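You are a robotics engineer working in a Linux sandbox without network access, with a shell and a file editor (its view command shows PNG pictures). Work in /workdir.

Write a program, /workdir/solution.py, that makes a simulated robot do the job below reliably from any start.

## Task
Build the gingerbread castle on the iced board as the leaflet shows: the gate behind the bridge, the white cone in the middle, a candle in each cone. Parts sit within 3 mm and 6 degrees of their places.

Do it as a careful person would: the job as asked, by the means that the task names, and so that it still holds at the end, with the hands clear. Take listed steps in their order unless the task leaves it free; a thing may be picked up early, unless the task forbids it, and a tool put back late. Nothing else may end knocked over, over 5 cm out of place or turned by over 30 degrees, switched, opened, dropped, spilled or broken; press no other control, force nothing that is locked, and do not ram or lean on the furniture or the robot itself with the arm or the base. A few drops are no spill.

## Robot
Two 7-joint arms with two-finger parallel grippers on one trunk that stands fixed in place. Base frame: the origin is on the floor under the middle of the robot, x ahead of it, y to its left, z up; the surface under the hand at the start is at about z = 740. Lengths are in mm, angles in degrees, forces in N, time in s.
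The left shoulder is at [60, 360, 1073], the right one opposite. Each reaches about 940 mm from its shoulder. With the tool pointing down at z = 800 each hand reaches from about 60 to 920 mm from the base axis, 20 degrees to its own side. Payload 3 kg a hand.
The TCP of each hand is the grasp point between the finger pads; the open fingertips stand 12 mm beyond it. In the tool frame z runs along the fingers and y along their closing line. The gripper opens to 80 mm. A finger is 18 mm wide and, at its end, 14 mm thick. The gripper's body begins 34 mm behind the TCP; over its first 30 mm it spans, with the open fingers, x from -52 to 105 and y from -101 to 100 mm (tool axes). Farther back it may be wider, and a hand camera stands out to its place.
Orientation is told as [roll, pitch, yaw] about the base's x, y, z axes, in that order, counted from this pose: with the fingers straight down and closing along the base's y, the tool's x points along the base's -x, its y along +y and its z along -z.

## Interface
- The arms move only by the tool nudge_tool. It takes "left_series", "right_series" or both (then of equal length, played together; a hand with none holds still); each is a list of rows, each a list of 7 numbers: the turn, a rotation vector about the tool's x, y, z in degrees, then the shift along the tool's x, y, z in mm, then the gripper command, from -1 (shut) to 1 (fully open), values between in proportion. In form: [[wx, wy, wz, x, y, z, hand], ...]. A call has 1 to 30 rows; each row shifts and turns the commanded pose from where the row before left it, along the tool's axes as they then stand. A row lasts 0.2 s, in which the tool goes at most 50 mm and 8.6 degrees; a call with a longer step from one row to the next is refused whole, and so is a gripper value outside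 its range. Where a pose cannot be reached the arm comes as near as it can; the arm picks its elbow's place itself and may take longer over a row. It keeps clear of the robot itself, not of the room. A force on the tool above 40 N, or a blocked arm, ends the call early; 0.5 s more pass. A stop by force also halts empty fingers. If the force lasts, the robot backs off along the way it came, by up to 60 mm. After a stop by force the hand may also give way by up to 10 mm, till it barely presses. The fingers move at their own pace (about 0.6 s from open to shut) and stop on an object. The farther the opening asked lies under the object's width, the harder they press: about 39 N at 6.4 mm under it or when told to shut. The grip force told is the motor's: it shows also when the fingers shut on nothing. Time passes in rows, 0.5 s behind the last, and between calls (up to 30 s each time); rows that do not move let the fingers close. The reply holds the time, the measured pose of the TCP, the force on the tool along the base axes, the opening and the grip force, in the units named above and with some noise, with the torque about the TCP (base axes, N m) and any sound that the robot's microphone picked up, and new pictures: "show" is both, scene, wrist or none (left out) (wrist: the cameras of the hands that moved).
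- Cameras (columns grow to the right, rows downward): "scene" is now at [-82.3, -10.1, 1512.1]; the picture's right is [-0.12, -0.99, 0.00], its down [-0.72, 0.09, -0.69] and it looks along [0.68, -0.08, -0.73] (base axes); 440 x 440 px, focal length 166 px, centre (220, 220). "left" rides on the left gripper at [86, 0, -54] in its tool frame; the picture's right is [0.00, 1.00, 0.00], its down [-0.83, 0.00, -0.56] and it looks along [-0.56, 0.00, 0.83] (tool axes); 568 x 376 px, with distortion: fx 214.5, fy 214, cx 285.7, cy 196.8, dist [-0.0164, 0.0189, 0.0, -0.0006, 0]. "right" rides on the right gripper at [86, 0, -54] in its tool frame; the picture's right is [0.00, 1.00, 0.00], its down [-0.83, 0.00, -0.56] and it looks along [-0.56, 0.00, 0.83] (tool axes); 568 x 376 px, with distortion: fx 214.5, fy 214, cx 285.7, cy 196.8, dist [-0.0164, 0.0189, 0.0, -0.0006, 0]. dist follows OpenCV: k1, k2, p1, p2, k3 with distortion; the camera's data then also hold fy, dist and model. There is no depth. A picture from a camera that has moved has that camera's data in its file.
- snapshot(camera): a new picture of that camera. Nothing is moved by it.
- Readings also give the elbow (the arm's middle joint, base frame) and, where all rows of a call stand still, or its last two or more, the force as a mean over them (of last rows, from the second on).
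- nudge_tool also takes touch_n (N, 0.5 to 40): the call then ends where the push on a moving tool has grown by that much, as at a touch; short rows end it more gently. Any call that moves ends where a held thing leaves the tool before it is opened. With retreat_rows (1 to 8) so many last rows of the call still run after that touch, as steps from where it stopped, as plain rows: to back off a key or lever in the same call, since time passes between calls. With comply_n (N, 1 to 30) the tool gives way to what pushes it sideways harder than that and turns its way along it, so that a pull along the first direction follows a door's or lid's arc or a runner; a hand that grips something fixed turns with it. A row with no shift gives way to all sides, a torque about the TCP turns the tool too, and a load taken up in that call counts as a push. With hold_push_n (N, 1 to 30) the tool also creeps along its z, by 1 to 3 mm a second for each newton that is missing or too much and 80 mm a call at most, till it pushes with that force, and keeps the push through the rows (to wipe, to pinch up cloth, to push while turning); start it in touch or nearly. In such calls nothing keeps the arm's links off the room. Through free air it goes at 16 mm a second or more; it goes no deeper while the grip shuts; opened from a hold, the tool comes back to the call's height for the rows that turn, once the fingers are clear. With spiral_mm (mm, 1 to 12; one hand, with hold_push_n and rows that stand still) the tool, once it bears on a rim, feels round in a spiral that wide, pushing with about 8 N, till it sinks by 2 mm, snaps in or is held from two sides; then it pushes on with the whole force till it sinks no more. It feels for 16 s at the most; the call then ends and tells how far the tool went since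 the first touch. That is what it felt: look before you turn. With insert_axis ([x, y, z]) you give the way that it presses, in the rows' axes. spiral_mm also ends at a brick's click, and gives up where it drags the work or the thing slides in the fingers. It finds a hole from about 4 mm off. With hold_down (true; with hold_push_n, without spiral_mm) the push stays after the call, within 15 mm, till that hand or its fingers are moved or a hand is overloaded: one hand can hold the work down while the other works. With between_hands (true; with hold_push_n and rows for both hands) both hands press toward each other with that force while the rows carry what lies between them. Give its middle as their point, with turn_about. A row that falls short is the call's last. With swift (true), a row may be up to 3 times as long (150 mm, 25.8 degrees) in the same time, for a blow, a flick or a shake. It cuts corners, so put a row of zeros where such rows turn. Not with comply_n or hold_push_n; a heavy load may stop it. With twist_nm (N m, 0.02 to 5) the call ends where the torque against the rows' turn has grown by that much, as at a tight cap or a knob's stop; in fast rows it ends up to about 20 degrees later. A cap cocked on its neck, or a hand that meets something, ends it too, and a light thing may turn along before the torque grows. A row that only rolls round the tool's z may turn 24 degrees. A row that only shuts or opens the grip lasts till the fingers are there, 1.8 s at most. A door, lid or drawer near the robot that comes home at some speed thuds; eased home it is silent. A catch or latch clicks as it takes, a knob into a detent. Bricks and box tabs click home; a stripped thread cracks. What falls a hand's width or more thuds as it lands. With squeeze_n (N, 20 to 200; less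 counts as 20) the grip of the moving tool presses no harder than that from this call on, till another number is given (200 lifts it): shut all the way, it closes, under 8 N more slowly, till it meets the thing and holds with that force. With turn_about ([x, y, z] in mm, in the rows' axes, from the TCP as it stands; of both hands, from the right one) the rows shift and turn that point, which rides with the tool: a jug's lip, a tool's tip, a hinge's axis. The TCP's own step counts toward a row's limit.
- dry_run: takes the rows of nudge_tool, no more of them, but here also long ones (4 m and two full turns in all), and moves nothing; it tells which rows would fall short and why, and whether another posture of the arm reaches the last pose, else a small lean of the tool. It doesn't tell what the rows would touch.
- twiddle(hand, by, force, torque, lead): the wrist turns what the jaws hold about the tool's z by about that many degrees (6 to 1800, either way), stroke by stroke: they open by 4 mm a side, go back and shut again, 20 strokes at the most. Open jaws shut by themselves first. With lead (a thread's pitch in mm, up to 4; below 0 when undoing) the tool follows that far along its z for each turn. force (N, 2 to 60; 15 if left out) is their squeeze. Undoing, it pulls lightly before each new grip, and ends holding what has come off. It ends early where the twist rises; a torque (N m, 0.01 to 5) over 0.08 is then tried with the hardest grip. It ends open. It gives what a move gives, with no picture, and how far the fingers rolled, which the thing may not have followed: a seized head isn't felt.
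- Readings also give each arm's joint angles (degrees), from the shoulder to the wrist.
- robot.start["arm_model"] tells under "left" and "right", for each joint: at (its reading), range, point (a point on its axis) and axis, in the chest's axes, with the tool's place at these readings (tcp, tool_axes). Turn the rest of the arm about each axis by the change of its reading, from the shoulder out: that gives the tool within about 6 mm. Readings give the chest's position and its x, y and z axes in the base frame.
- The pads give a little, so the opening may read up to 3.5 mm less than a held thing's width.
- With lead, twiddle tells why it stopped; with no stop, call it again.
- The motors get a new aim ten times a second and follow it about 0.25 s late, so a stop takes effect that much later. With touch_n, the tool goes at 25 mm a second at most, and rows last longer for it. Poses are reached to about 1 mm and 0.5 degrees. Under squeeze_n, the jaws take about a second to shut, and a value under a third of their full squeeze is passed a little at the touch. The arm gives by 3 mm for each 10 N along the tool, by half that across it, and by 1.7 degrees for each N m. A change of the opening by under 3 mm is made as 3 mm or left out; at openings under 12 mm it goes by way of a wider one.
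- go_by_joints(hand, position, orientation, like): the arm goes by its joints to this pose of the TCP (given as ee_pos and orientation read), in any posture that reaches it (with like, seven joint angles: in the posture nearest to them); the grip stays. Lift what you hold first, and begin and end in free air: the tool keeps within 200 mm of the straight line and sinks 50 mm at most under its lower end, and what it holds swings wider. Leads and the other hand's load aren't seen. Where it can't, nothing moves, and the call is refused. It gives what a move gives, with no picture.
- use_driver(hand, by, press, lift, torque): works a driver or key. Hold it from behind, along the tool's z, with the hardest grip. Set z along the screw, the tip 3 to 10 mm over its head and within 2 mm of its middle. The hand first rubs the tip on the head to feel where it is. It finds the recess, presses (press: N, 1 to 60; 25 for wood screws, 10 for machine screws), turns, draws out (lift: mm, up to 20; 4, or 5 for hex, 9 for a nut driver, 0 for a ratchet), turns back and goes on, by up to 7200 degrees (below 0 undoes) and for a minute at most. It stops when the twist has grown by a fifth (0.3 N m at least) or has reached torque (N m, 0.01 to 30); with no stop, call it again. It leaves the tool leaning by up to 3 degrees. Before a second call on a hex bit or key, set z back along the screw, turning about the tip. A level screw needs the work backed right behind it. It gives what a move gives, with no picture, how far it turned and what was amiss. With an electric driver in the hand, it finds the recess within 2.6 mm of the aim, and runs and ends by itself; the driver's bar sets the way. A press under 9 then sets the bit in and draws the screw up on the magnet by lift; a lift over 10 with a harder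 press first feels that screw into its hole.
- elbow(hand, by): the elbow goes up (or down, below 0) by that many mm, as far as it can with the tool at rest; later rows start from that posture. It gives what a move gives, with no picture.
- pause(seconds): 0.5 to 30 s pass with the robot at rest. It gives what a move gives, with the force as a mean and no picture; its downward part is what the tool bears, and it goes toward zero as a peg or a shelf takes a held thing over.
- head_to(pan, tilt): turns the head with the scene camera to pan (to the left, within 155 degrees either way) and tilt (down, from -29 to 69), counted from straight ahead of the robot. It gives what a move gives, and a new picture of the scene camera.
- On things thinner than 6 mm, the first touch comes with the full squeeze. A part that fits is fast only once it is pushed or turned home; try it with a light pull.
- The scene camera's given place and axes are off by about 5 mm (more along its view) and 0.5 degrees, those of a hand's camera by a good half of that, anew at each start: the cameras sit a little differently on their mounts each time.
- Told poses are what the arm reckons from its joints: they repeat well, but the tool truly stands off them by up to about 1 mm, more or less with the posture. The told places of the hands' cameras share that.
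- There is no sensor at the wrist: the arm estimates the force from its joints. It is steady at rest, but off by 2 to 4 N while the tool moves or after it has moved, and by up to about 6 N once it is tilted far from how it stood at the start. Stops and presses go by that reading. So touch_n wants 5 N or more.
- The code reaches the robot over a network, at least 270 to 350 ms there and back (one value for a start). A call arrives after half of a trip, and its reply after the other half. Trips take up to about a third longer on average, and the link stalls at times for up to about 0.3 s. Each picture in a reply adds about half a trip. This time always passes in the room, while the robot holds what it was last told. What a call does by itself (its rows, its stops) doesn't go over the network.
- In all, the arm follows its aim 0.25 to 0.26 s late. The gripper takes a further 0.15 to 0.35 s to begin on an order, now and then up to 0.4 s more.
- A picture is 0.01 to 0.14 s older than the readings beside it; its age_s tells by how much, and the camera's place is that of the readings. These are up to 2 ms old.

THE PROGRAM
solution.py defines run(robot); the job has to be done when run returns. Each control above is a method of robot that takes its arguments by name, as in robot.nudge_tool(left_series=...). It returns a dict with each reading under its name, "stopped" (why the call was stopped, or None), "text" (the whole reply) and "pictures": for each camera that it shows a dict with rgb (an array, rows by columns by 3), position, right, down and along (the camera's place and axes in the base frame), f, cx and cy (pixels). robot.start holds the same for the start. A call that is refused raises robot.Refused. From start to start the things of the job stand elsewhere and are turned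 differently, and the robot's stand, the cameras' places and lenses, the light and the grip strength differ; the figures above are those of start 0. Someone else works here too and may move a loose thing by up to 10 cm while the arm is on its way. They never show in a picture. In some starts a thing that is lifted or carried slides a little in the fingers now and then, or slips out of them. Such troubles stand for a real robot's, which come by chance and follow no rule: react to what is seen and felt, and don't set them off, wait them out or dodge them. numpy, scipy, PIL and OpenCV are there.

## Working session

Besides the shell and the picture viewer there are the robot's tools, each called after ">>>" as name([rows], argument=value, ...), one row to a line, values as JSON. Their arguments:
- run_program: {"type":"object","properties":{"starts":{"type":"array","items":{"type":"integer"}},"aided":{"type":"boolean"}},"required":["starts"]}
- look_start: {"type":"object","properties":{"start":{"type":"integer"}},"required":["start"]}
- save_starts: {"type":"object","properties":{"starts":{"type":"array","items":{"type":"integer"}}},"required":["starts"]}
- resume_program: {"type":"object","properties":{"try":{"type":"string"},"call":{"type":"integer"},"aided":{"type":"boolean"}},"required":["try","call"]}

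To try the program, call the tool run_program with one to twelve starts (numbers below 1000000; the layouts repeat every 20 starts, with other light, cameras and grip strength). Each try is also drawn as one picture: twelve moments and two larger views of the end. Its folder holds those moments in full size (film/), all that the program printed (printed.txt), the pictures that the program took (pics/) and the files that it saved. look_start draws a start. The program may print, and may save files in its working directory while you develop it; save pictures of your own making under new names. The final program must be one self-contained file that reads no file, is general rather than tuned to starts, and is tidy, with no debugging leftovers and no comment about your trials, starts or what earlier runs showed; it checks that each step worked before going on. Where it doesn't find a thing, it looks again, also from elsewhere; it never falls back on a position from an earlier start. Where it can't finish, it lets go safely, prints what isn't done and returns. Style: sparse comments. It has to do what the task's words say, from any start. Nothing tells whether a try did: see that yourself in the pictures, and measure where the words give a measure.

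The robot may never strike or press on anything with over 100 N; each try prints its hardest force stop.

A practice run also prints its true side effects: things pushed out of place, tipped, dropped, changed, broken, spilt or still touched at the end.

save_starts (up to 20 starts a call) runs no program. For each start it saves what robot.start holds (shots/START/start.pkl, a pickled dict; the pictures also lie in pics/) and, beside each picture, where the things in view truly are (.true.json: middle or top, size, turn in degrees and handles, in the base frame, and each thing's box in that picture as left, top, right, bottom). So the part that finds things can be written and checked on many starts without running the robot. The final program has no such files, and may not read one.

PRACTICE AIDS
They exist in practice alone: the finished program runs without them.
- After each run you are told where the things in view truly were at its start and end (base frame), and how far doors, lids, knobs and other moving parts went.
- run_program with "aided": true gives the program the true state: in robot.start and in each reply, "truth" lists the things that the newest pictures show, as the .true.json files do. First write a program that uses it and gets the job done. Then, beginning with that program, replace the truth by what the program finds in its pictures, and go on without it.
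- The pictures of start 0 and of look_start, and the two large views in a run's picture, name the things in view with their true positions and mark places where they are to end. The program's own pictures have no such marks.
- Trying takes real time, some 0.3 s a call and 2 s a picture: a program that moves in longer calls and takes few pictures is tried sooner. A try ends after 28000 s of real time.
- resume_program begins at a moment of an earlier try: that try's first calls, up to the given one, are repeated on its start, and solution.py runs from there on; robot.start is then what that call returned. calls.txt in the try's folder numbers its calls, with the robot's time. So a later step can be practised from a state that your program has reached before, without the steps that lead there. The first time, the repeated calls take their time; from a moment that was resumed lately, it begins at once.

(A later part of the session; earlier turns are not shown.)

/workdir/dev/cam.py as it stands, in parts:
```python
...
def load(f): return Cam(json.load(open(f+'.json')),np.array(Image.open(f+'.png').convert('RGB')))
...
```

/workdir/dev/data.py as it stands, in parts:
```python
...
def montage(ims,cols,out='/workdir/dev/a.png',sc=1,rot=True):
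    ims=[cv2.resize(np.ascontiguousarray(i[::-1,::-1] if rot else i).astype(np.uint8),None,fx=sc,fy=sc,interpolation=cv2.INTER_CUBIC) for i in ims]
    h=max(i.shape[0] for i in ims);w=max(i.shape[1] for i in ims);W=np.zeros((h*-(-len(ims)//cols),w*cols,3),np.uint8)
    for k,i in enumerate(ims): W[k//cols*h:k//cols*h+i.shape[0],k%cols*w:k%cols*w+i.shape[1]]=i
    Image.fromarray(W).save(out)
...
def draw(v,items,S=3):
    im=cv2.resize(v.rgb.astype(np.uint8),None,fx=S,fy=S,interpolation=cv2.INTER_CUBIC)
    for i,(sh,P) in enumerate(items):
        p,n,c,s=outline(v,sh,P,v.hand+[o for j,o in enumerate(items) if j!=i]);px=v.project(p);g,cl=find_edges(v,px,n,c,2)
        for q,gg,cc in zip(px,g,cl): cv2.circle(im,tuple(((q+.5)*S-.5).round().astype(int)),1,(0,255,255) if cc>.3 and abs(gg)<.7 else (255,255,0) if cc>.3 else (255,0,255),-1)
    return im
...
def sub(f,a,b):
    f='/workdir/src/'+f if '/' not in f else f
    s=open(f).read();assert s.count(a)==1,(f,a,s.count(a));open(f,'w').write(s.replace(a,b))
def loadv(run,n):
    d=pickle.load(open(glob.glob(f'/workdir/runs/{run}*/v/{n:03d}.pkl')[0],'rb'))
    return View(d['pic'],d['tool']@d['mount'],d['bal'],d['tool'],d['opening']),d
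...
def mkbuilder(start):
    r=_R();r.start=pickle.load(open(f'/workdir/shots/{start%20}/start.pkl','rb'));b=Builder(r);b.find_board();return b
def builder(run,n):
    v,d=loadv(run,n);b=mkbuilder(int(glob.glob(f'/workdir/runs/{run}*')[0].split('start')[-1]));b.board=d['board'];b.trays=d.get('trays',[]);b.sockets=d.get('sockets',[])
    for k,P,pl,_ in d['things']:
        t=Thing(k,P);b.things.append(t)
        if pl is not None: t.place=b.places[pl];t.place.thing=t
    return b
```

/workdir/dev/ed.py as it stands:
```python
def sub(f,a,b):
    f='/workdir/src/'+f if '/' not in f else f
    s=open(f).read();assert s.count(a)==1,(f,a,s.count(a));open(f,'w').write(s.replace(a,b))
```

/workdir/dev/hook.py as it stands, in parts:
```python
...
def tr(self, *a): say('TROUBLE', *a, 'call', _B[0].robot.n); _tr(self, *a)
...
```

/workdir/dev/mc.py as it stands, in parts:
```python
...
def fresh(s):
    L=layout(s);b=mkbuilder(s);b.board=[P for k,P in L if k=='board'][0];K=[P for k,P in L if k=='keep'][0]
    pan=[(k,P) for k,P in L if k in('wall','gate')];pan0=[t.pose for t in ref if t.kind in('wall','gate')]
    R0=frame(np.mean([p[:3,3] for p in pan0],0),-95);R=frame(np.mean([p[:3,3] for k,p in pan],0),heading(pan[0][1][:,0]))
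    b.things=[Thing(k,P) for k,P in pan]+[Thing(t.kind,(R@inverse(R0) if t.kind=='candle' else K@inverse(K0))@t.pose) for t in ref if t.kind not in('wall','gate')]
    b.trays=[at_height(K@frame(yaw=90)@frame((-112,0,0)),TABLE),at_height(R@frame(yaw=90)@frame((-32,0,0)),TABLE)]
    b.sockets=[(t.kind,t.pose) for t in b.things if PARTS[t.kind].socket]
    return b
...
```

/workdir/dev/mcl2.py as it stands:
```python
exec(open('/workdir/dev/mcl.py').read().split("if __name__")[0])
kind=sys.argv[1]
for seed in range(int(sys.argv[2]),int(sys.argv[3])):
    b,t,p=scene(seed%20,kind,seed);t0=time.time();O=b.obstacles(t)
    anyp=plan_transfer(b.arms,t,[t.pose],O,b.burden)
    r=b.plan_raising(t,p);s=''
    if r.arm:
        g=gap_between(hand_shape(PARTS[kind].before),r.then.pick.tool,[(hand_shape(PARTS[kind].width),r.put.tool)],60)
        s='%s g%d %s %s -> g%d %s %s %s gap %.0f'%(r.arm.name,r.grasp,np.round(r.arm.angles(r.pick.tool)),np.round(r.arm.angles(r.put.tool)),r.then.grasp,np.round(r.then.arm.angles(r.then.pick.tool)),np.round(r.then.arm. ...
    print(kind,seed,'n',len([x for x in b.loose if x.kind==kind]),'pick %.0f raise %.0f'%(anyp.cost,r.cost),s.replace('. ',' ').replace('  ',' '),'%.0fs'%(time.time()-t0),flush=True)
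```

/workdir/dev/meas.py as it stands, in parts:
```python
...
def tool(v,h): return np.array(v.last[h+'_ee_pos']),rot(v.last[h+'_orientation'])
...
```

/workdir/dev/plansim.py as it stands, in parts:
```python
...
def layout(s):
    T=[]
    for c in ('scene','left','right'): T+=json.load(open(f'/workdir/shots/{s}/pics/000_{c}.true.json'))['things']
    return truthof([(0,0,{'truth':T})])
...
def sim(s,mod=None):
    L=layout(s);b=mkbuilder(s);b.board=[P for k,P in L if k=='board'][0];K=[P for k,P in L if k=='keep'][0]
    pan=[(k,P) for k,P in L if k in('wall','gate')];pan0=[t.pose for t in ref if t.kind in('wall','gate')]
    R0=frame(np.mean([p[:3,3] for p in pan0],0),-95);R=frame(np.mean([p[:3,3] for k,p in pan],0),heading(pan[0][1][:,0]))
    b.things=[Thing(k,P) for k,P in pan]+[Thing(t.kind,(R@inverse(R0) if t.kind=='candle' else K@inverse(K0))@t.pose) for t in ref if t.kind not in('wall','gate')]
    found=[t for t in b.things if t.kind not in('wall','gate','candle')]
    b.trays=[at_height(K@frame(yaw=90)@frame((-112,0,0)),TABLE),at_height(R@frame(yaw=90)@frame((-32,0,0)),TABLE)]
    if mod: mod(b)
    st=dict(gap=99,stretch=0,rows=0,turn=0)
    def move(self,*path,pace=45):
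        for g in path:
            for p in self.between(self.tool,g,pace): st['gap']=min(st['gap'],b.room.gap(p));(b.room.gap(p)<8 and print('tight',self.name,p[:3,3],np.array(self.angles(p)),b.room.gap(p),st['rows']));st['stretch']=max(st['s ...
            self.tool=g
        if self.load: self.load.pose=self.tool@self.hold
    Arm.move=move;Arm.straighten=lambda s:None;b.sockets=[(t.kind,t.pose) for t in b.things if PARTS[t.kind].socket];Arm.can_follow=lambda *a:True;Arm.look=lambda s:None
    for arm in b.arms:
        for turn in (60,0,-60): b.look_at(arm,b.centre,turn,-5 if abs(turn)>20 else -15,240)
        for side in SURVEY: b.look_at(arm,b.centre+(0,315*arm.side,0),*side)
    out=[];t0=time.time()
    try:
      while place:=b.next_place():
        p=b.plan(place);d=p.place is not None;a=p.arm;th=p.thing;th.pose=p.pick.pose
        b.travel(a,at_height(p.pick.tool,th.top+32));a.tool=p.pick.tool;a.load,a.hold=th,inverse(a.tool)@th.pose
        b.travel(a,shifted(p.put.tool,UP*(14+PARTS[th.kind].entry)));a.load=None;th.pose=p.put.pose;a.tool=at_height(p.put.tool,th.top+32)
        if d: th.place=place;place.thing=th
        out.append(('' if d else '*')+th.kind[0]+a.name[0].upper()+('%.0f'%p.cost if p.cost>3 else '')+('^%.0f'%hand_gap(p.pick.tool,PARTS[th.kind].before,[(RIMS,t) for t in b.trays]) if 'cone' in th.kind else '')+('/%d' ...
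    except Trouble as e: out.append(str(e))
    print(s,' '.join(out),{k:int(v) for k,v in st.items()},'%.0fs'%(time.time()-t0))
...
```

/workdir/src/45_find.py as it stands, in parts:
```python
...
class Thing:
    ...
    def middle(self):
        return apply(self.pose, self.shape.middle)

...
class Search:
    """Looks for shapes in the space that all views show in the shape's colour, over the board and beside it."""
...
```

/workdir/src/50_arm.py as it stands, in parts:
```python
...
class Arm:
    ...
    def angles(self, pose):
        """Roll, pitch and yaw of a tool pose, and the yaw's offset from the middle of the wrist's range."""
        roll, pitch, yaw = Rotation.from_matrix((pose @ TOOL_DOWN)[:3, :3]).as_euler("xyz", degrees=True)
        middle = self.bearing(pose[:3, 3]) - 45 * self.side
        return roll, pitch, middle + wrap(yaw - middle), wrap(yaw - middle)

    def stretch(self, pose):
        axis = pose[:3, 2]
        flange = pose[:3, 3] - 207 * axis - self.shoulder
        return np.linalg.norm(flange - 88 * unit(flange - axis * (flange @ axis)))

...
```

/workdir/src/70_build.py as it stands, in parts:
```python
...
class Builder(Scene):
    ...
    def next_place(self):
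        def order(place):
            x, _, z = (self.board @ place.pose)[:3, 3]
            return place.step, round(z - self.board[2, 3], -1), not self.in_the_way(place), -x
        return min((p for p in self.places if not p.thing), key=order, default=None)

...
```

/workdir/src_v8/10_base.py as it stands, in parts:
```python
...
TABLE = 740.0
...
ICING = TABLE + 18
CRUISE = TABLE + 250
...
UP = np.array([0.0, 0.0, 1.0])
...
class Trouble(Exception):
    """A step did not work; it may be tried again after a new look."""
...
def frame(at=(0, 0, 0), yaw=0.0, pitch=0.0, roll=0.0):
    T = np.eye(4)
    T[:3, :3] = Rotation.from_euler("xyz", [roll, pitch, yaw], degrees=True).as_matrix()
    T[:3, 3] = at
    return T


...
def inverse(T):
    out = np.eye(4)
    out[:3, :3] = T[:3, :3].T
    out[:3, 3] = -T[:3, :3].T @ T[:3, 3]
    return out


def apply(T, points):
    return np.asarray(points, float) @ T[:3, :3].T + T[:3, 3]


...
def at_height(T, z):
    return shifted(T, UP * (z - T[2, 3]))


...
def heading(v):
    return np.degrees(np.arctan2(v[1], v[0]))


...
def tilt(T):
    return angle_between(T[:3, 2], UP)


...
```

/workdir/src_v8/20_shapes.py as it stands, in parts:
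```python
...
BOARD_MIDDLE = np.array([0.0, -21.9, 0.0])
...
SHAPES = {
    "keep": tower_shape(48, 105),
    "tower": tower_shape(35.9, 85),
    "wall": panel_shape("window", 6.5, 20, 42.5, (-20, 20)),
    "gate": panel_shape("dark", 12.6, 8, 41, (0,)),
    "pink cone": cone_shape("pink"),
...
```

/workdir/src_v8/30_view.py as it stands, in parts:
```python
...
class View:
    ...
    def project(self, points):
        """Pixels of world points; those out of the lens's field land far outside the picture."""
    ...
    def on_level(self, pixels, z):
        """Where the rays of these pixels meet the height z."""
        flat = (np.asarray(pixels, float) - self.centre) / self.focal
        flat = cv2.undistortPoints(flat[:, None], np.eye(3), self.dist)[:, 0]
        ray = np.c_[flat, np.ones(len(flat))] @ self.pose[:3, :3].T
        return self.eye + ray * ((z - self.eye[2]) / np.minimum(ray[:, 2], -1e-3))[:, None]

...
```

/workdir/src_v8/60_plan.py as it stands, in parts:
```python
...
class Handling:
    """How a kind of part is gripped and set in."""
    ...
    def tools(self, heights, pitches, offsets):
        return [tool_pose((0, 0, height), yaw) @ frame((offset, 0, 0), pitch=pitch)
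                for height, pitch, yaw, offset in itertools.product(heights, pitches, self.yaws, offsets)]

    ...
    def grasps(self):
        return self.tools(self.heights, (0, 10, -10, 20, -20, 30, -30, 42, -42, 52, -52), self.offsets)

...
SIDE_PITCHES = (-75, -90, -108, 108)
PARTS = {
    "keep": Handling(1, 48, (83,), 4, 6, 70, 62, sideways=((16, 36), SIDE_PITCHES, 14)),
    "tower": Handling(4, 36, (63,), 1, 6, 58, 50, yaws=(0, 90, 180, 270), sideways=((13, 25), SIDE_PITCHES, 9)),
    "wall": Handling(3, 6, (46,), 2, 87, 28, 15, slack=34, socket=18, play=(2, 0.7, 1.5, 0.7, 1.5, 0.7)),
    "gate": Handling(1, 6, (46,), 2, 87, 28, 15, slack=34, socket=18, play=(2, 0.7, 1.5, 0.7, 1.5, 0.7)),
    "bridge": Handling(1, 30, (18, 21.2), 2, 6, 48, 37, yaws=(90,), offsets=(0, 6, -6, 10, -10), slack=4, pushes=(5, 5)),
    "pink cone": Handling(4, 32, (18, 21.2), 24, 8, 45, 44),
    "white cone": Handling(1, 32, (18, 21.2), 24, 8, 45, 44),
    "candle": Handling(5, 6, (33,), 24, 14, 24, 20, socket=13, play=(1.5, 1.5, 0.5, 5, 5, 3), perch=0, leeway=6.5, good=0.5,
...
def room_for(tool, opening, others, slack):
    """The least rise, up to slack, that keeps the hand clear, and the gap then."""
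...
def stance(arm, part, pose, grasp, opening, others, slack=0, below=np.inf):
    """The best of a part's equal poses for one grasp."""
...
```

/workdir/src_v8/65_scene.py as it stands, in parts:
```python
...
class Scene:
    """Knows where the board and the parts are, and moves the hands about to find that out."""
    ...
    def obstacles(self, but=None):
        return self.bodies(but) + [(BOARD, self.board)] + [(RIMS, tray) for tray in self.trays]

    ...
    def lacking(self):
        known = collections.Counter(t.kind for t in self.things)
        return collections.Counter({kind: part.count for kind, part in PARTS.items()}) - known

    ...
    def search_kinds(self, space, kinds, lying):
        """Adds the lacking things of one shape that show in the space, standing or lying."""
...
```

```bash
cd /workdir && (timeout 550 python3 dev/plansim.py 1 3 5 8 9 14 16 > /tmp/p1.txt 2>&1 & timeout 550 python3 dev/plansim.py 0 2 4 7 12 17 19 > /tmp/p2.txt 2>&1; wait); cat /tmp/p1.txt /tmp/p2.txt | cut -c1-260; cat dev/mcl.py | head -24
python3 - <<'EOF'
import glob,pickle
for run in sorted(glob.glob('/workdir/runs/014*')):
    seen={}
    for f in sorted(glob.glob(run+'/v/*.pkl')):
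        d=pickle.load(open(f,'rb'))
        for t in d['truth'] or []:
            if 'cone' in t['name'] and t['tilt']>30: seen.setdefault((tuple(t['centre']),t['tilt'],t['yaw'],t['name'][:5]),[]).append(int(f[-7:-4]))
    print(run[-12:],{k:v[:6] for k,v in seen.items()})
EOF
```

```text
1 kL tR tR tL tL wR7 wR7 wR7 gR7 bL17/20 pR^10 pR^10 pL^10 pL4^6 wL^10 cR cR cR cR cR {'gap': 10, 'stretch': 668, 'rows': 1172, 'turn': 150} 7s
3 kL tR tL tL tL wR7 wR7 gR7 wR7 bL17/20 pR^10 pR^10 pL^9 pL^6 wL^10 cR cR cR cR cR {'gap': 23, 'stretch': 662, 'rows': 1151, 'turn': 150} 5s
5 kL tR tL tL tL wR7 wR7 wR7 gR7 bR17/20 pR^10 pR^10 pR^6 pL^10 wL^10 cR cR cR cR cR {'gap': 25, 'stretch': 682, 'rows': 1119, 'turn': 150} 6s
tight left [ 510.41  424.74 1019.56] [ 0.19  0.   -0.09 36.73] -2.6580382368240407 0
tight left [ 477.92  414.61 1025.19] [ 0.15  0.   -0.08 37.48] 7.463720187913282 1
8 kL tL tL tL tL wR7 wR7 wR7 gR7 bL17/20 pL^10 pL^10 pL^10 pL^6 wL^10 cL cL cL cR cR {'gap': -2, 'stretch': 682, 'rows': 1078, 'turn': 151} 5s
9 kL tL tL tL tL wR7 wR7 wR7 gR7 bL17/20 pL^10 pL^10 pL^10 pL^6 wL^10 cR cR cR cR cR {'gap': 51, 'stretch': 679, 'rows': 1091, 'turn': 151} 5s
14 *kL kR tR tR11/10 *tL tR tL4/10 wR7 wR7 wR7 gR7 bR17/20 pR^10 pR^10 pR^6 pL4^9/10 wR^10 cR cR cR cR cR {'gap': 31, 'stretch': 695, 'rows': 1246, 'turn': 149} 7s
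16 kL tL tL tL tL wL7 wR7 wR7 gR7 bL18/20 pL^9 pL^10 pL^10 pL^6 wL^10 cL cL cR cR cR {'gap': 32, 'stretch': 673, 'rows': 1079, 'turn': 145} 5s
0 kL tR4 tL tL tL wR7 wR7 wR7 gR7 bL18/20 pR^10 pR^10 pL^10 pL^6 wL^10 cR cR cR cR cR {'gap': 31, 'stretch': 689, 'rows': 1133, 'turn': 150} 6s
2 kL tL tR7/10 tL tL wR7 wR7 wR7 gR7 bL17/20 pL^9 pR4^10 pL^10 pL^6 wL^10 cL cR cR cR cR {'gap': 34, 'stretch': 689, 'rows': 1150, 'turn': 150} 5s
4 kL tR4/10 tL tL tL wR7 wR7 wR7 gR7 bL18/20 pR^10 pR^10 pL^10 pL^6 wL^10 cR cR cR cR cR {'gap': 25, 'stretch': 675, 'rows': 1141, 'turn': 150} 6s
7 kL tL tR tL tL wR7 wR7 wR7 gR7 bR18/20 pR^10 pR^10 pL^10 pL^6 wL^10 cR cR cR cR cR {'gap': 30, 'stretch': 672, 'rows': 1133, 'turn': 151} 6s
12 kL tL tL tL tL wR7 wR7 wR7 gR7 bL18/20 pL^9 pL^10 pL^10 pL^6 wL^10 cL cL cL cR cR {'gap': 49, 'stretch': 658, 'rows': 1074, 'turn': 151} 5s
17 kL8/10 tR20/20 tL17/20 tL9/10 tL wR13/10 wR7 wR10 gR7 bL18/20 pR4^9/10 pR5^9/10 pL7^9/10 pL^6 wL7^9/10 cR3 cR4/10 cR cR cR {'gap': 21, 'stretch': 698, 'rows': 1196, 'turn': 150} 6s
19 kL tL tL tL tL wR8 wR9 wR7 gR7 bL17/20 pL^9 pL^10 pL^10 pL5^4 wL^10 cL cL cL cR cR {'gap': 14, 'stretch': 683, 'rows': 1097, 'turn': 150} 5s
exec(open('/workdir/dev/mc.py').read().split("def trial")[0])
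def lying(kind):
    sh=SHAPES[kind];P=frame(pitch=90);P=shifted(P,-apply(P,sh.middle));return shifted(P,-UP*apply(P,sh.corners)[:,2].min())
def scene(s,kind,seed):
    rng=np.random.default_rng(seed);b=fresh(s);skip=rng.integers(PARTS[kind].count)
    while (p:=b.next_place()).kind!=kind or skip:
        if p.kind==kind: skip-=1
        t=b.plan_direct([t for t in b.loose if t.kind==p.kind],b.board@p.pose).thing if p.kind==kind else None
        t=t or [t for t in b.loose if t.kind==p.kind][0];t.pose=b.board@p.pose;t.place=p;p.thing=t
    ts=[t for t in b.loose if t.kind==kind];t=ts[rng.integers(len(ts))]
    for _ in range(500):
        a=rng.uniform(0,360);P=frame((*t.pose[:2,3],TRAY),a)@frame((rng.uniform(20,90),0,0),rng.normal(0,50))@lying(kind)
        if gap_between(t.shape,P,b.bodies(t))>0:
            inside=any((abs(apply(inverse(T),apply(P,t.shape.middle))[:2])<TRAY_SIZE/2).all() for T in b.trays)
            if gap_between(t.shape,P,[(RIMS,T) for T in b.trays])<0:
                if kind=='candle': continue
                P=shifted(P,UP*7)
            t.pose=P;return b,t,p
if __name__=='__main__':
  kind=sys.argv[1]
  for seed in range(int(sys.argv[2]),int(sys.argv[3])):
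    b,t,p=scene(seed%20,kind,seed);t0=time.time();O=b.obstacles(t)
    anyp=plan_transfer(b.arms,t,[t.pose],O,b.burden)
    d=plan_transfer(b.arms,t,[b.board@p.pose],O,b.burden)
/014_start60 {}
/014_start61 {}
/014_start62 {}
/014_start64 {}
/014_start66 {}
/014_start67 {((670.0, -98.0, 834.0), 58, -86.0, 'pink '): [71, 72, 82, 83, 85, 86], ((670.0, -98.0, 834.0), 57, -86.0, 'pink '): [88, 90, 97, 98]}
/014_start69 {((576.0, 123.0, 753.0), 104, -50.0, 'pink '): [67, 68, 69, 70, 71, 72]}
/014_start70 {}
/014_start72 {}
/014_start73 {}
```

```bash
cd /workdir; cp -r src/* src_v8/; python3 - <<'EOF'
import sys; sys.path.insert(0,'dev')
from ed import sub
sub('src/60_plan.py','''"pink cone": Handling(4, 32, (18, 21.2), 24, 8, 45, 44),''','''"pink cone": Handling(4, 32, (18, 21.2), 24, 8, 45, 44, sideways=((2,), SIDE_PITCHES, 4)),''')
sub('src/60_plan.py','''"white cone": Handling(1, 32, (18, 21.2), 24, 8, 45, 44),''','''"white cone": Handling(1, 32, (18, 21.2), 24, 8, 45, 44, sideways=((2,), SIDE_PITCHES, 4)),''')
sub('dev/mcl.py',"P=frame(pitch=90)","P=frame(pitch=104 if 'cone' in kind else 90)")
EOF
cat > dev/tl2.py <<'EOF'
exec(open('dev/data.py').read())
import time
ims=[]
for run,n in (('014_start69',67),('014_start69',70)):
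    vs,ds=zip(*[loadv(run,n+k) for k in range(3)]);b=builder(run,n);vs=list(vs)
    c=np.mean([v.on_level([(284,188)],750)[0] for v in vs],0)
    sp=Search(vs,c,b.board);t0=time.time()
    _s=Scene.settle;log=[]
    def st(self,views,thing):
        f=_s(self,views,thing);log.append((round(f.share,2),round(f.support),thing.middle.round().tolist(),round(tilt(thing.pose))));return f
    Scene.settle=st
    print(b.lacking())
    f=b.search_kinds(sp,["white cone", "pink cone"],True);Scene.settle=_s
    T=[(t['centre'],t['tilt'],t['yaw']) for d in ds for t in d['truth'] or [] if 'cone' in t['name'] and t['tilt']>30][:1]
    print(run,n,'%.0fs'%(time.time()-t0),sorted(log)[::-1][:4],'T',T,[t.kind for t in f])
    P=np.array(T[0][0])
    for v in vs:
        im=draw(v,[t.body for t in f]+[t.body for t in b.things if t not in f],3);u,w=(v.project(P[None])[0]*3).astype(int);u=np.clip(u,130,1500);w=np.clip(w,130,990)
        ims.append(im[w-130:w+130,u-130:u+130])
montage(ims,3)
EOF
(timeout 400 python3 dev/mcl2.py "pink cone" 0 16 > /tmp/c1.txt 2>&1 & python3 dev/tl2.py; wait); cat /tmp/c1.txt | cut -c1-200
```

```text
Counter({'bridge': 1, 'pink cone': 1})
014_start69 67 1s [(np.float64(0.31), 86, [573.0, 111.0, 758.0], 96), (np.float64(0.19), 55, [580.0, 111.0, 762.0], 89)] T [([576.0, 123.0, 753.0], 104, -50.0)] []
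Counter({'bridge': 1, 'pink cone': 1})
014_start69 70 4s [(np.float64(0.31), 71, [575.0, 122.0, 753.0], 104), (np.float64(0.23), 21, [749.0, 88.0, 772.0], 93), (np.float64(0.23), 17, [752.0, 101.0, 760.0], 91), (np.float64(0.22), 19, [764.0, 102.0, 760.0], 93)] T [([576.0, 123.0, 753.0], 104, -50.0)] []
pink cone 0 n 1 pick 1 raise 97 left g2 [ 15 -3 98 148.] [ -0 -53 -90 -5.] -> g0 [ 55  0 -0 -87.] [ 0 80.] place gap 7 11s
pink cone 1 n 3 pick 12 raise inf  24s
pink cone 2 n 1 pick inf raise inf  1s
pink cone 3 n 1 pick inf raise inf  0s
pink cone 4 n 2 pick 4 raise inf  20s
pink cone 5 n 2 pick 1 raise inf  47s
pink cone 6 n 3 pick 30 raise 103 left g2 [ 15 -3 112 152.] [ -0 -53 -55 31.] -> g0 [ 55  0 35 -52.] [ 0 75.] place gap 7 3s
pink cone 7 n 1 pick 1 raise inf  22s
pink cone 8 n 2 pick 8 raise inf  19s
pink cone 9 n 3 pick 2 raise 94 right g2 [-15 -3 141 35.] [ 0 -53 55 -31.] -> g0 [-55 -0 -35 52.] [ 0 -78.] place gap 7 7s
pink cone 10 n 1 pick 22 raise 99 left g2 [ 15 -3 84 116.] [ -0 -53 -55 31.] -> g0 [ 55  0 35 -52.] [ 0 75.] place gap 7 3s
pink cone 11 n 4 pick 1 raise inf  18s
pink cone 12 n 2 pick 2 raise inf  18s
pink cone 13 n 1 pick 1 raise inf  7s
pink cone 14 n 4 pick 1 raise inf  34s
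pink cone 15 n 1 pick 1 raise inf  49s
```

View /workdir/dev/a.png

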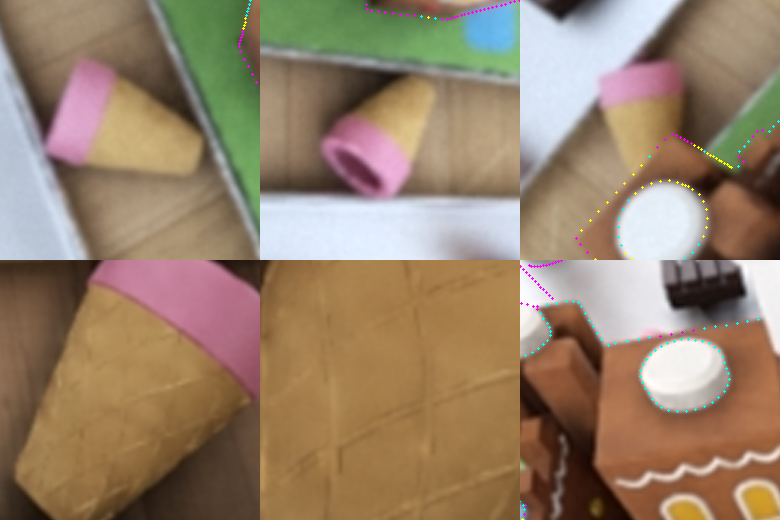

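```bash
cd /workdir && cp src_v8/* src/; cat > dev/t5.py <<'EOF'
exec(open('/workdir/dev/plansim.py').read().split("def sim")[0])
for s in range(20):
    L=layout(s);b=mkbuilder(s);B=[P for k,P in L if k=='board'][0];K=[P for k,P in L if k=='keep'][0];G=[P for k,P in L if k=='gate'][0]
    c=apply(B,BOARD_MIDDLE);tl=K@frame(yaw=90)@frame((-112,0,0));tr=G@frame(yaw=90)@frame((-61,0,0));lf=inverse(b.room.leaflet)
    print(s,'board',c[:2].round(),round(heading(B[:,0])),'L',(tl[:2,3]-c[:2]).round(),round(heading(tl[:,0])),'R',(tr[:2,3]-c[:2]).round(),round(heading(tr[:,0])),'edge',round(b.room.edge-c[1]),'leaf',(lf[:2,3]-c[:2]).round(),round(heading(lf[:,0])),'hands',b.arms[0].tool[:3,3].round(),b.arms[1].tool[:3,3].round(),b.robot.start['head pan, tilt'] if 'head pan, tilt' in b.robot.start else '')
EOF
python3 dev/t5.py
```

```text
0 board [608. -86.] -85 L [ 16. 311.] -3 R [  16. -309.] -5 edge 572 leaf [224.   0.] -2 hands [ 506. -138. 1034.] [ 597.  306. 1024.] [-7.1, 46.7]
1 board [ 601. -133.] -100 L [-38. 304.] -7 R [ -37. -308.] -1 edge 528 leaf [189.  12.] -4 hands [ 636. -266.  984.] [ 516.  235. 1072.] [-12.4, 41.4]
2 board [648. -26.] -94 L [-35. 299.] -3 R [ -46. -285.] 0 edge 559 leaf [199. -23.] -2 hands [ 517. -169. 1054.] [ 552.  380. 1068.] [-1.0, 53.1]
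3 board [612. -91.] -170 L [-46. 312.] 3 R [ -46. -325.] -8 edge 528 leaf [164.  -5.] 2 hands [ 537. -179. 1000.] [ 510.  270. 1053.] [-5.7, 48.8]
4 board [627. -92.] -83 L [ -7. 341.] -3 R [ -17. -287.] 1 edge 580 leaf [194. 123.] -2 hands [ 553. -168. 1080.] [ 548.  338. 1067.] [-0.6, 53.3]
5 board [ 616. -130.] -84 L [ -2. 304.] 7 R [  14. -302.] 2 edge 522 leaf [208.  35.] -2 hands [ 651. -214.  999.] [ 483.  230. 1077.] [-7.2, 46.6]
6 board [548. -28.] -105 L [-23. 319.] 3 R [ -15. -381.] -3 edge 517 leaf [197. -19.] -6 hands [ 578. -151. 1088.] [ 469.  308. 1015.] [-4.0, 45.5]
7 board [595. -95.] -92 L [-43. 330.] 0 R [  -8. -323.] -1 edge 582 leaf [191. 166.] -8 hands [ 579. -217. 1056.] [ 545.  255. 1088.] [-7.6, 57.7]
8 board [595. -15.] -96 L [-39. 297.] 0 R [ -43. -280.] -2 edge 556 leaf [176. -27.] 0 hands [ 506.  -93. 1001.] [ 523.  429. 1017.] [-2.3, 36.2]
9 board [603.  -8.] -93 L [-42. 292.] 3 R [  15. -368.] 2 edge 548 leaf [194.  21.] 8 hands [535. -96. 994.] [ 548.  329. 1040.] [1.5, 50.0]
10 board [626. -12.] -90 L [ -9. 319.] -9 R [   3. -341.] 2 edge 558 leaf [221. -26.] 4 hands [ 408.  -47. 1054.] [ 469.  292. 1081.] [-0.3, 46.6]
11 board [602. -86.] -101 L [-42. 293.] 2 R [ -43. -315.] -4 edge 578 leaf [184. -77.] 4 hands [ 608. -221. 1016.] [ 618.  248. 1019.] [-6.0, 48.6]
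12 board [589.  13.] -83 L [-30. 313.] 3 R [ -17. -279.] -2 edge 579 leaf [171. 159.] 0 hands [483. -51. 984.] [ 543.  395. 1080.] [8.6, 45.9]
13 board [624. -33.] -96 L [ -1. 285.] -2 R [  -8. -327.] -1 edge 571 leaf [219. -31.] 0 hands [ 538. -127. 1026.] [ 562.  384. 1065.] [-5.9, 48.5]
14 board [ 713. -189.] -83 L [-56. 310.] -2 R [ -54. -300.] -1 edge 579 leaf [202.  60.] -10 hands [ 593. -371. 1074.] [ 614.  223. 1036.] [-11.3, 43.4]
15 board [639. -81.] -101 L [ -9. 315.] 3 R [  23. -341.] 0 edge 573 leaf [201.  89.] 4 hands [ 559. -246. 1080.] [ 517.  255. 1046.] [-2.0, 39.9]
16 board [500.  10.] -85 L [ 35. 344.] 0 R [  17. -287.] 3 edge 574 leaf [234. 105.] -2 hands [ 662. -121. 1026.] [ 480.  402. 1066.] [2.1, 56.5]
17 board [709. -93.] -83 L [ -1. 301.] 2 R [  -2. -340.] 1 edge 534 leaf [211. -59.] -6 hands [ 602. -231. 1020.] [520. 301. 985.] [-8.3, 46.9]
18 board [629. -83.] -79 L [-19. 301.] 6 R [ -11. -286.] -1 edge 567 leaf [192. 107.] -4 hands [ 673. -173. 1035.] [ 488.  244. 1034.] [-1.3, 42.6]
19 board [613.  76.] -103 L [  9. 318.] 2 R [  15. -308.] -4 edge 515 leaf [249.  12.] -12 hands [ 408.  -48. 1056.] [ 444.  412. 1056.] [10.8, 53.1]
```

```bash
cd /workdir && cat > dev/stress.py <<'EOF'
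# planner on made-up layouts: stress.py from to [turn]
exec(open('/workdir/dev/plansim.py').read().split("if __name__")[0])
def made(seed,turn):
    rng=np.random.default_rng(seed);U=rng.uniform;c=np.array([U(490,730),U(-200,90),0]);yaw=U(-180,180) if turn else U(-108,-72)
    def mod(b):
        b.board=frame(c+UP*ICING,yaw)@frame(-BOARD_MIDDLE)
        for k,(sgn,kinds) in enumerate(((1,('keep','tower','pink cone','white cone','bridge')),(-1,('wall','gate','candle')))):
            new=frame(c+(U(-55,35),sgn*(U(285,345) if k==0 else U(280,380)),TABLE),U(-9,9));M=new@inverse(b.trays[k]);b.trays[k]=new
            for t in b.things:
                if t.kind in kinds: t.pose=M@t.pose
        b.room.edge=c[1]+U(515,585);b.room.handle=c[0]-60;b.room.leaflet=inverse(frame(c+(U(175,250),U(-80,160),TABLE),U(-10,8)))
        for a in b.arms: a.tool=a.home
        print('seed',seed,'c',c[:2].round(),'yaw',round(yaw),end=' ')
    sim(0,mod)
for seed in range(int(sys.argv[1]),int(sys.argv[2])):
    try: made(seed,len(sys.argv)>3)
    except Trouble as e: print('LOOK',e)
    sys.stdout.flush()
EOF
(timeout 560 python3 dev/stress.py 0 40 > /tmp/s1.txt 2>&1 & timeout 560 python3 dev/stress.py 100 140 turn > /tmp/s2.txt 2>&1; wait); cat /tmp/s1.txt /tmp/s2.txt | sed -e "s/\^[0-9]*//g; s/'//g; s/rows: [0-9]*, //" | cut -c1-230
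```

```text
seed 0 c [ 643. -122.] yaw -107 0 kL3/10 tR tR14/20 tL tL wR7 wR7 wR7 gR7 bL17/20 pR pR pL pL wR cR cR cR cR cR {gap: 30, stretch: 680, turn: 150} 5s
seed 1 c [613.  76.] yaw -103 0 kL tL tL tL tL wR8 wR9 wR7 gR7 bL17/20 pL pL pL pL3 wL cL cL cL cR cR {gap: 21, stretch: 683, turn: 150} 4s
seed 2 c [ 553. -113.] yaw -79 0 kL tR tR tL tL wR7 wR7 wR7 gR7 bR17/20 pR pL pL pL wL cR cR cR cR cR {gap: 29, stretch: 664, turn: 151} 6s
seed 3 c [ 511. -131.] yaw -79 0 kL tR tR tL tL wR7 wR7 wR7 gR7 bR17/20 pR pR pL pL wL cR cR cR cR cR {gap: 24, stretch: 649, turn: 151} 5s
seed 100 c [690. -27.] yaw -76 0 kL *tL5 tR4/10 tL tL tL wR25/20 wR7 wR9 gR7 bL18/20 pR5/10 pL pL5 pL19/20 wL cR4/10 cR6/10 cR cR cR {gap: 9, stretch: 697, turn: 150} 8s
seed 101 c [716. -96.] yaw 103 0 kL3/10 *tL tR tL4/10 tL7/10 tL8/10 gR7 wR7 wR7 there is no way to bring a wall to its place {gap: 17, stretch: 696, turn: 150} 2s
seed 102 c [528. -30.] yaw 117 0 kL tL tL tL tL gR7 wR7 wR7 wR7 bL17/20 pL pL pL pL4 wL cR cR cR cR cR {gap: 10, stretch: 602, turn: 151} 5s
seed 103 c [ 565. -135.] yaw -114 0 kL tR tR4/10 tL tL wR7 wR7 wR7 gR7 bL17/20 pR pR pL pL4 wL cR cR cR cR cR {gap: 14, stretch: 669, turn: 151} 5s
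seed 104 c [691.   1.] yaw -102 0 kL tL5/10 tL18/20 tL tL wR12/10 wR10/10 wR8 gR7 bL17/20 pL4/10 pR5/10 pL pL wL cL4/10 cR cR cR cR {gap: 33, stretch: 685, turn: 150} 5s
seed 105 c [643.  88.] yaw -145 0 kL tL tL tL tL wL23/20 wR7 gR7 wR7 bL17/20 pL pL pL pL3 wL cL cL cR cR cR {gap: 17, stretch: 690, turn: 150} 4s
seed 106 c [ 726. -188.] yaw -136 tight left [673.47 236.01 843.92] [  0.    10.   -93.5  -37.08] -22.938350929298792 1017
tight left [673.47 236.01 862.82] [  0.    10.   -93.5  -37.08] -22.938350929298792 1027
0 *kL4/10 kR tR5/10 tL14/20 *tL8 tR7/10 *tL7/10 tR wR7 wR7 gR7 wR10 bL17/20 pR4/10 pR *pL8/10 pR pR47/30 wR6/10 cR3/10 cR cR cR cR {gap: -22, stretch: 692, turn: 149} 22s
seed 107 c [646. -61.] yaw 1 0 kL tL5/10 tL tL tL wR7 gR7 wR7 wR7 *bL18 bR18/20 pR pL pL pL wL cR cR cR cR cR {gap: 30, stretch: 684, turn: 150} 14s
seed 108 c [695. -17.] yaw -138 0 kL tL21/20 tL tL5/10 tL wR14/10 wR7 gR7 wR7 bL17/20 pR7/10 pL pL6/10 pL wL cR6/10 cR3/10 cR cR cR {gap: 37, stretch: 695, turn: 150} 5s
seed 109 c [620.  44.] yaw 90 0 kL tL tL tL tL gR7 wR7 wR7 wR7 bL22/20 pL pL pL pL wL cL cL cR cR cR {gap: 46, stretch: 688, turn: 150} 5s
seed 110 c [713. -51.] yaw 77 0 kL tL5/10 tL20/20 tL tL5/10 gR7 wR7 wR7 wR7 *wL there is no way to bring a bridge to its place {gap: 31, stretch: 686, turn: 150} 114s
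seed 111 c [ 527. -151.] yaw 2 0 kL tR tL tL tL wR7 gR7 wR7 wR7 bR17/20 pR pL pL pR18/20 wR cR cR cR cR cR {gap: 13, stretch: 656, turn: 151} 7s
seed 112 c [518.  45.] yaw 108 0 kL tL tL tL tL gR7 wR7 wR7 wR7 bL18/20 pL pL pL4/10 pL5/10 wL cL cL cL cR cR {gap: 38, stretch: 635, turn: 145} 6s
seed 113 c [ 507. -156.] yaw -128 0 kL tL tR tR tL wR7 wR7 wR7 gR7 bL17/20 pL pR pL pL wL cR cR cR cR cR {gap: 30, stretch: 676, turn: 151} 7s
seed 114 c [ 665. -159.] yaw -24 0 kL3/10 tR4/10 *tL4 tR4/10 tL tL5/10 wR7 wR7 gR7 wR7 bR22/20 pR pR pL pL4 wR3 cR cR cR cR cR {gap: 9, stretch: 697, turn: 150} 5s
seed 115 c [659. -25.] yaw 16 0 kL tL4/10 tL tL tL wR7 gR7 wR7 wR7 *bL60/30 bR21/20 pR4 pL pL pL wL cR cR cR cR cR {gap: 31, stretch: 698, turn: 150} 18s
seed 116 c [531.  54.] yaw 165 0 kL tL tL tL tL wL7 gR7 wR7 wR7 bL17/20 pL pL pL pL wL cL cL cR cR cR {gap: 28, stretch: 663, turn: 151} 5s
seed 117 c [ 700. -154.] yaw 37 0 kL4/10 tR4/10 tL tL20/20 tL5/10 wR7 gR7 wR7 wR11 bR26/20 pR pR pR7/10 pL wR4 cR cR cR cR cR {gap: 30, stretch: 712, turn: 150} 5s
```

```bash
cd /workdir && tail -c 300 /tmp/s1.txt; echo; tail -c 200 /tmp/s2.txt; echo; sed -i 's/^    try:\n      while/XX/' dev/plansim.py && python3 - <<'EOF'
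import sys; sys.path.insert(0,'/workdir/dev')
from ed import sub
sub('/workdir/dev/plansim.py',"      while place:=b.next_place():\n","      while place:=b.next_place():\n        if len(out)>34: raise Trouble('LOOP')\n")
EOF
(timeout 400 python3 dev/stress.py 4 5 > /tmp/s1.txt 2>&1 & timeout 400 python3 dev/stress.py 118 119 turn > /tmp/s2.txt 2>&1; wait); cat /tmp/s1.txt /tmp/s2.txt | sed -e "s/\^[0-9]*//g; s/'//g; s/rows: [0-9]*, //" | cut -c1-430
```

```text
wR7 wR7 wR7 gR7 bR17/20 pR^10 pL^10 pL^10 pL^6 wL^10 cR cR cR cR cR {'gap': 29, 'stretch': 664, 'rows': 1103, 'turn': 151} 6s
seed 3 c [ 511. -131.] yaw -79 0 kL tR tR tL tL wR7 wR7 wR7 gR7 bR17/20 pR^10 pR^10 pL^10 pL^6 wL^10 cR cR cR cR cR {'gap': 24, 'stretch': 649, 'rows': 1103, 'turn': 151} 5s

s
seed 117 c [ 700. -154.] yaw 37 0 kL4/10 tR4/10 tL tL20/20 tL5/10 wR7 gR7 wR7 wR11 bR26/20 pR^10 pR^10 pR7^6/10 pL^10 wR4^10 cR cR cR cR cR {'gap': 30, 'stretch': 712, 'rows': 1158, 'turn': 150} 5s

seed 4 c [716. -52.] yaw -73 0 kL4/10 *tL6 tR5/10 tL5/10 tL5/10 tL *gR *gR *gR *gR *gR *gR *gR *gR *gR *gR *gR *gR *gR *gR *gR *gR *gR *gR *gR *gR *gR *gR *gR *gR *gR *gR *gR *gR *gR LOOP {gap: 27, stretch: 687, turn: 150} 7s
seed 118 c [713.  72.] yaw -80 0 kL tL16/20 tL tL tL *gR *gR *gR *gR *gR *gR *gR *gR *gR *gR *gR *gR *gR *gR *gR *gR *gR *gR *gR *gR *gR *gR *gR *gR *gR *gR *gR *gR *gR *gR LOOP {gap: 78, stretch: 679, turn: 150} 5s
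```

```bash
cd /workdir; cat > dev/t6.py <<'EOF'
exec(open('/workdir/dev/mc.py').read().split("def trial")[0])
b=fresh(17);c=np.array([716,-30,758.]);b.board=frame(c,-90)@frame(-BOARD_MIDDLE);b.things=[]
b.room.leaflet=inverse(frame((c[0]+200,c[1],TABLE)));b.room.edge=c[1]+550
for p in b.places[:5]: b.things.append(Thing(p.kind,b.board@p.pose))
part=PARTS['wall'];T=b.board@b.places[7].pose;print(T[:3,3]);O=b.obstacles();a=b.arms[0]
for h in (46,54):
 for pitch in (0,10,-10,20,-20,30,-30,36,-36,42,-42,52,-52):
  for off in (0,15,-15):
    g=part.tools([h],[pitch],[off])[0]
    P=min((T@t@g for t in part.turns),key=a.stretch)
    r,gap=room_for(P,15,O,90)
    if off==0 or r<60: print(h,pitch,off,'rise %.0f'%r,'stretch %.0f %.0f'%(a.stretch(P),a.stretch(at_height(P,CRUISE))),np.round(a.angles(P)),'room %.0f'%b.room.gap(P))
EOF
python3 dev/t6.py | head -42
```

```text
[799.9 -30.  758. ]
46 0 0 rise 28 stretch 725 733 [ 0.  0. 90. 21.] room 73
46 0 15 rise 28 stretch 719 727 [ 0.  0. 90. 22.] room 73
46 0 -15 rise 28 stretch 719 727 [   0.    0.  -90. -158.] room 73
46 10 0 rise 29 stretch 712 718 [   0.   10.  -90. -159.] room 71
46 10 15 rise 31 stretch 718 723 [   0.   10.  -90. -160.] room 71
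46 10 -15 rise 27 stretch 706 712 [   0.   10.  -90. -158.] room 71
46 -10 0 rise 29 stretch 712 718 [  0. -10.  90.  21.] room 71
46 -10 15 rise 27 stretch 706 712 [  0. -10.  90.  22.] room 71
46 -10 -15 rise 31 stretch 718 723 [  0. -10.  90.  20.] room 71
46 20 0 rise 29 stretch 702 704 [   0.   20.  -90. -159.] room 68
46 20 15 rise 34 stretch 707 709 [   0.   20.  -90. -160.] room 68
46 20 -15 rise 23 stretch 697 699 [   0.   20.  -90. -158.] room 68
46 -20 0 rise 29 stretch 702 704 [  0. -20.  90.  21.] room 68
46 -20 15 rise 23 stretch 697 699 [  0. -20.  90.  22.] room 68
46 -20 -15 rise 34 stretch 707 709 [  0. -20.  90.  20.] room 68
46 30 0 rise 35 stretch 694 692 [   0.   30.  -90. -159.] room 65
46 30 15 rise 37 stretch 699 696 [   0.   30.  -90. -160.] room 65
46 30 -15 rise 27 stretch 690 688 [   0.   30.  -90. -158.] room 65
46 -30 0 rise 29 stretch 694 692 [  0. -30.  90.  21.] room 65
46 -30 15 rise 20 stretch 690 688 [  0. -30.  90.  22.] room 65
46 -30 -15 rise 37 stretch 699 696 [  0. -30.  90.  20.] room 65
46 36 0 rise 41 stretch 691 686 [   0.   36.  -90. -159.] room 63
46 36 15 rise 42 stretch 695 690 [   0.   36.  -90. -160.] room 63
46 36 -15 rise 31 stretch 687 682 [   0.   36.  -90. -158.] room 63
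46 -36 0 rise 30 stretch 691 686 [  0. -36.  90.  21.] room 63
46 -36 15 rise 26 stretch 687 682 [  0. -36.  90.  22.] room 63
46 -36 -15 rise 39 stretch 695 690 [  0. -36.  90.  20.] room 63
46 42 0 rise 48 stretch 689 680 [   0.   42.  -90. -159.] room 60
46 42 15 rise 49 stretch 693 684 [   0.   42.  -90. -160.] room 60
46 42 -15 rise 37 stretch 685 676 [   0.   42.  -90. -158.] room 60
46 -42 0 rise 29 stretch 689 680 [  0. -42.  90.  21.] room 60
46 -42 15 rise 30 stretch 685 676 [  0. -42.  90.  22.] room 60
46 -42 -15 rise 43 stretch 693 684 [  0. -42.  90.  20.] room 60
46 52 0 rise 60 stretch 688 673 [   0.   52.  -90. -159.] room 56
46 52 15 rise 59 stretch 691 676 [   0.   52.  -90. -160.] room 56
46 52 -15 rise 49 stretch 684 669 [   0.   52.  -90. -158.] room 56
46 -52 0 rise 30 stretch 688 673 [ -0. -52.  90.  21.] room 56
46 -52 15 rise 37 stretch 684 669 [ -0. -52.  90.  22.] room 56
54 0 0 rise 20 stretch 724 733 [ 0.  0. 90. 21.] room 78
54 0 15 rise 20 stretch 718 727 [ 0.  0. 90. 22.] room 78
54 0 -15 rise 20 stretch 718 727 [   0.    0.  -90. -158.] room 78
```

```bash
cd /workdir && cat > dev/t7.py <<'EOF'
exec(open('/workdir/dev/mc.py').read().split("def trial")[0])
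b=fresh(17)
for k in ('wall','gate'): PARTS[k].grasps=PARTS[k].grasps[:7]
def worst(board):
    out=[]
    for place in b.places[:10]:
        part=PARTS[place.kind];built=[(SHAPES[p.kind],board@p.pose) for p in b.places if p.step<place.step]
        best=np.inf
        for arm in b.arms[:1] if place.step==3 else b.arms:
            for g in part.grasps:
                best=min(best,stance(arm,part,board@place.pose,g,part.after,built,part.slack,best).cost)
        out.append((best,place.kind[0]))
    c,k=max(out);return ('%s%-3.0f'%(k,c)) if c<99 else k.upper()+'XX '
for yaw in map(int,sys.argv[1:]):
    print('yaw',yaw)
    for cx in (670,685,700,715,730):
        row=[]
        for cy in (-180,-120,-60,-20,20,60,90):
            c=np.array([cx,cy,758.]);b.room.leaflet=inverse(frame((c[0]+200,c[1],TABLE)));b.room.edge=c[1]+550
            row.append(worst(frame(c,yaw)@frame(-BOARD_MIDDLE)))
        print(cx,*row,flush=True)
EOF
(python3 dev/t7.py -105 -90 -75 > /tmp/a.txt & python3 dev/t7.py -170 0 90 > /tmp/b.txt; wait); paste /tmp/a.txt /tmp/b.txt
```

```text
yaw -105	yaw -170
670 w7   w7   w7   w7   w8   w13  w17 	670 g7   g7   g7   g7   w8   w12  w17 
685 w7   w7   w7   w8   w10  w16  w24 	685 g7   g7   g7   w8   w11  w17  WXX 
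700 w7   w7   t10  w9   w13  w23  WXX 	700 g7   g7   w8   w10  w16  WXX  WXX 
715 w7   w8   t12  w12  w16  w25  WXX 	715 b7   g7   w10  w16  WXX  WXX  WXX 
730 w8   t10  TXX  w16  w23  WXX  WXX 	730 b7   w9   w17  WXX  WXX  WXX  WXX 
yaw -90	yaw 0
670 w7   w7   w7   w8   w11  w16  w24 	670 w7   w7   w7   w8   w9   w14  w17 
685 w7   w7   w8   w10  w15  w24  WXX 	685 w7   w7   w7   w8   w12  w17  w25 
700 w7   w8   w10  w15  w23  WXX  WXX 	700 w7   w7   w8   w11  w16  w24  WXX 
715 w7   w9   w15  w23  WXX  WXX  WXX 	715 w7   w8   w11  w15  w24  WXX  WXX 
730 w10  w12  w24  WXX  WXX  WXX  WXX 	730 w7   w9   w16  w24  WXX  WXX  WXX 
yaw -75	yaw 90
670 w7   w7   w8   w11  w24  WXX  WXX 	670 b8   b9   BXX  BXX  BXX  BXX  b11 
685 w7   w7   w10  w17  WXX  WXX  WXX 	685 b9   b12  BXX  BXX  BXX  BXX  BXX 
700 w7   w9   w17  WXX  WXX  WXX  WXX 	700 b12  BXX  BXX  BXX  BXX  BXX  BXX 
715 w8   w12  WXX  WXX  WXX  WXX  WXX 	715 BXX  BXX  BXX  BXX  BXX  BXX  BXX 
730 w11  WXX  WXX  WXX  WXX  WXX  WXX 	730 BXX  BXX  BXX  BXX  BXX  BXX  GXX 
```

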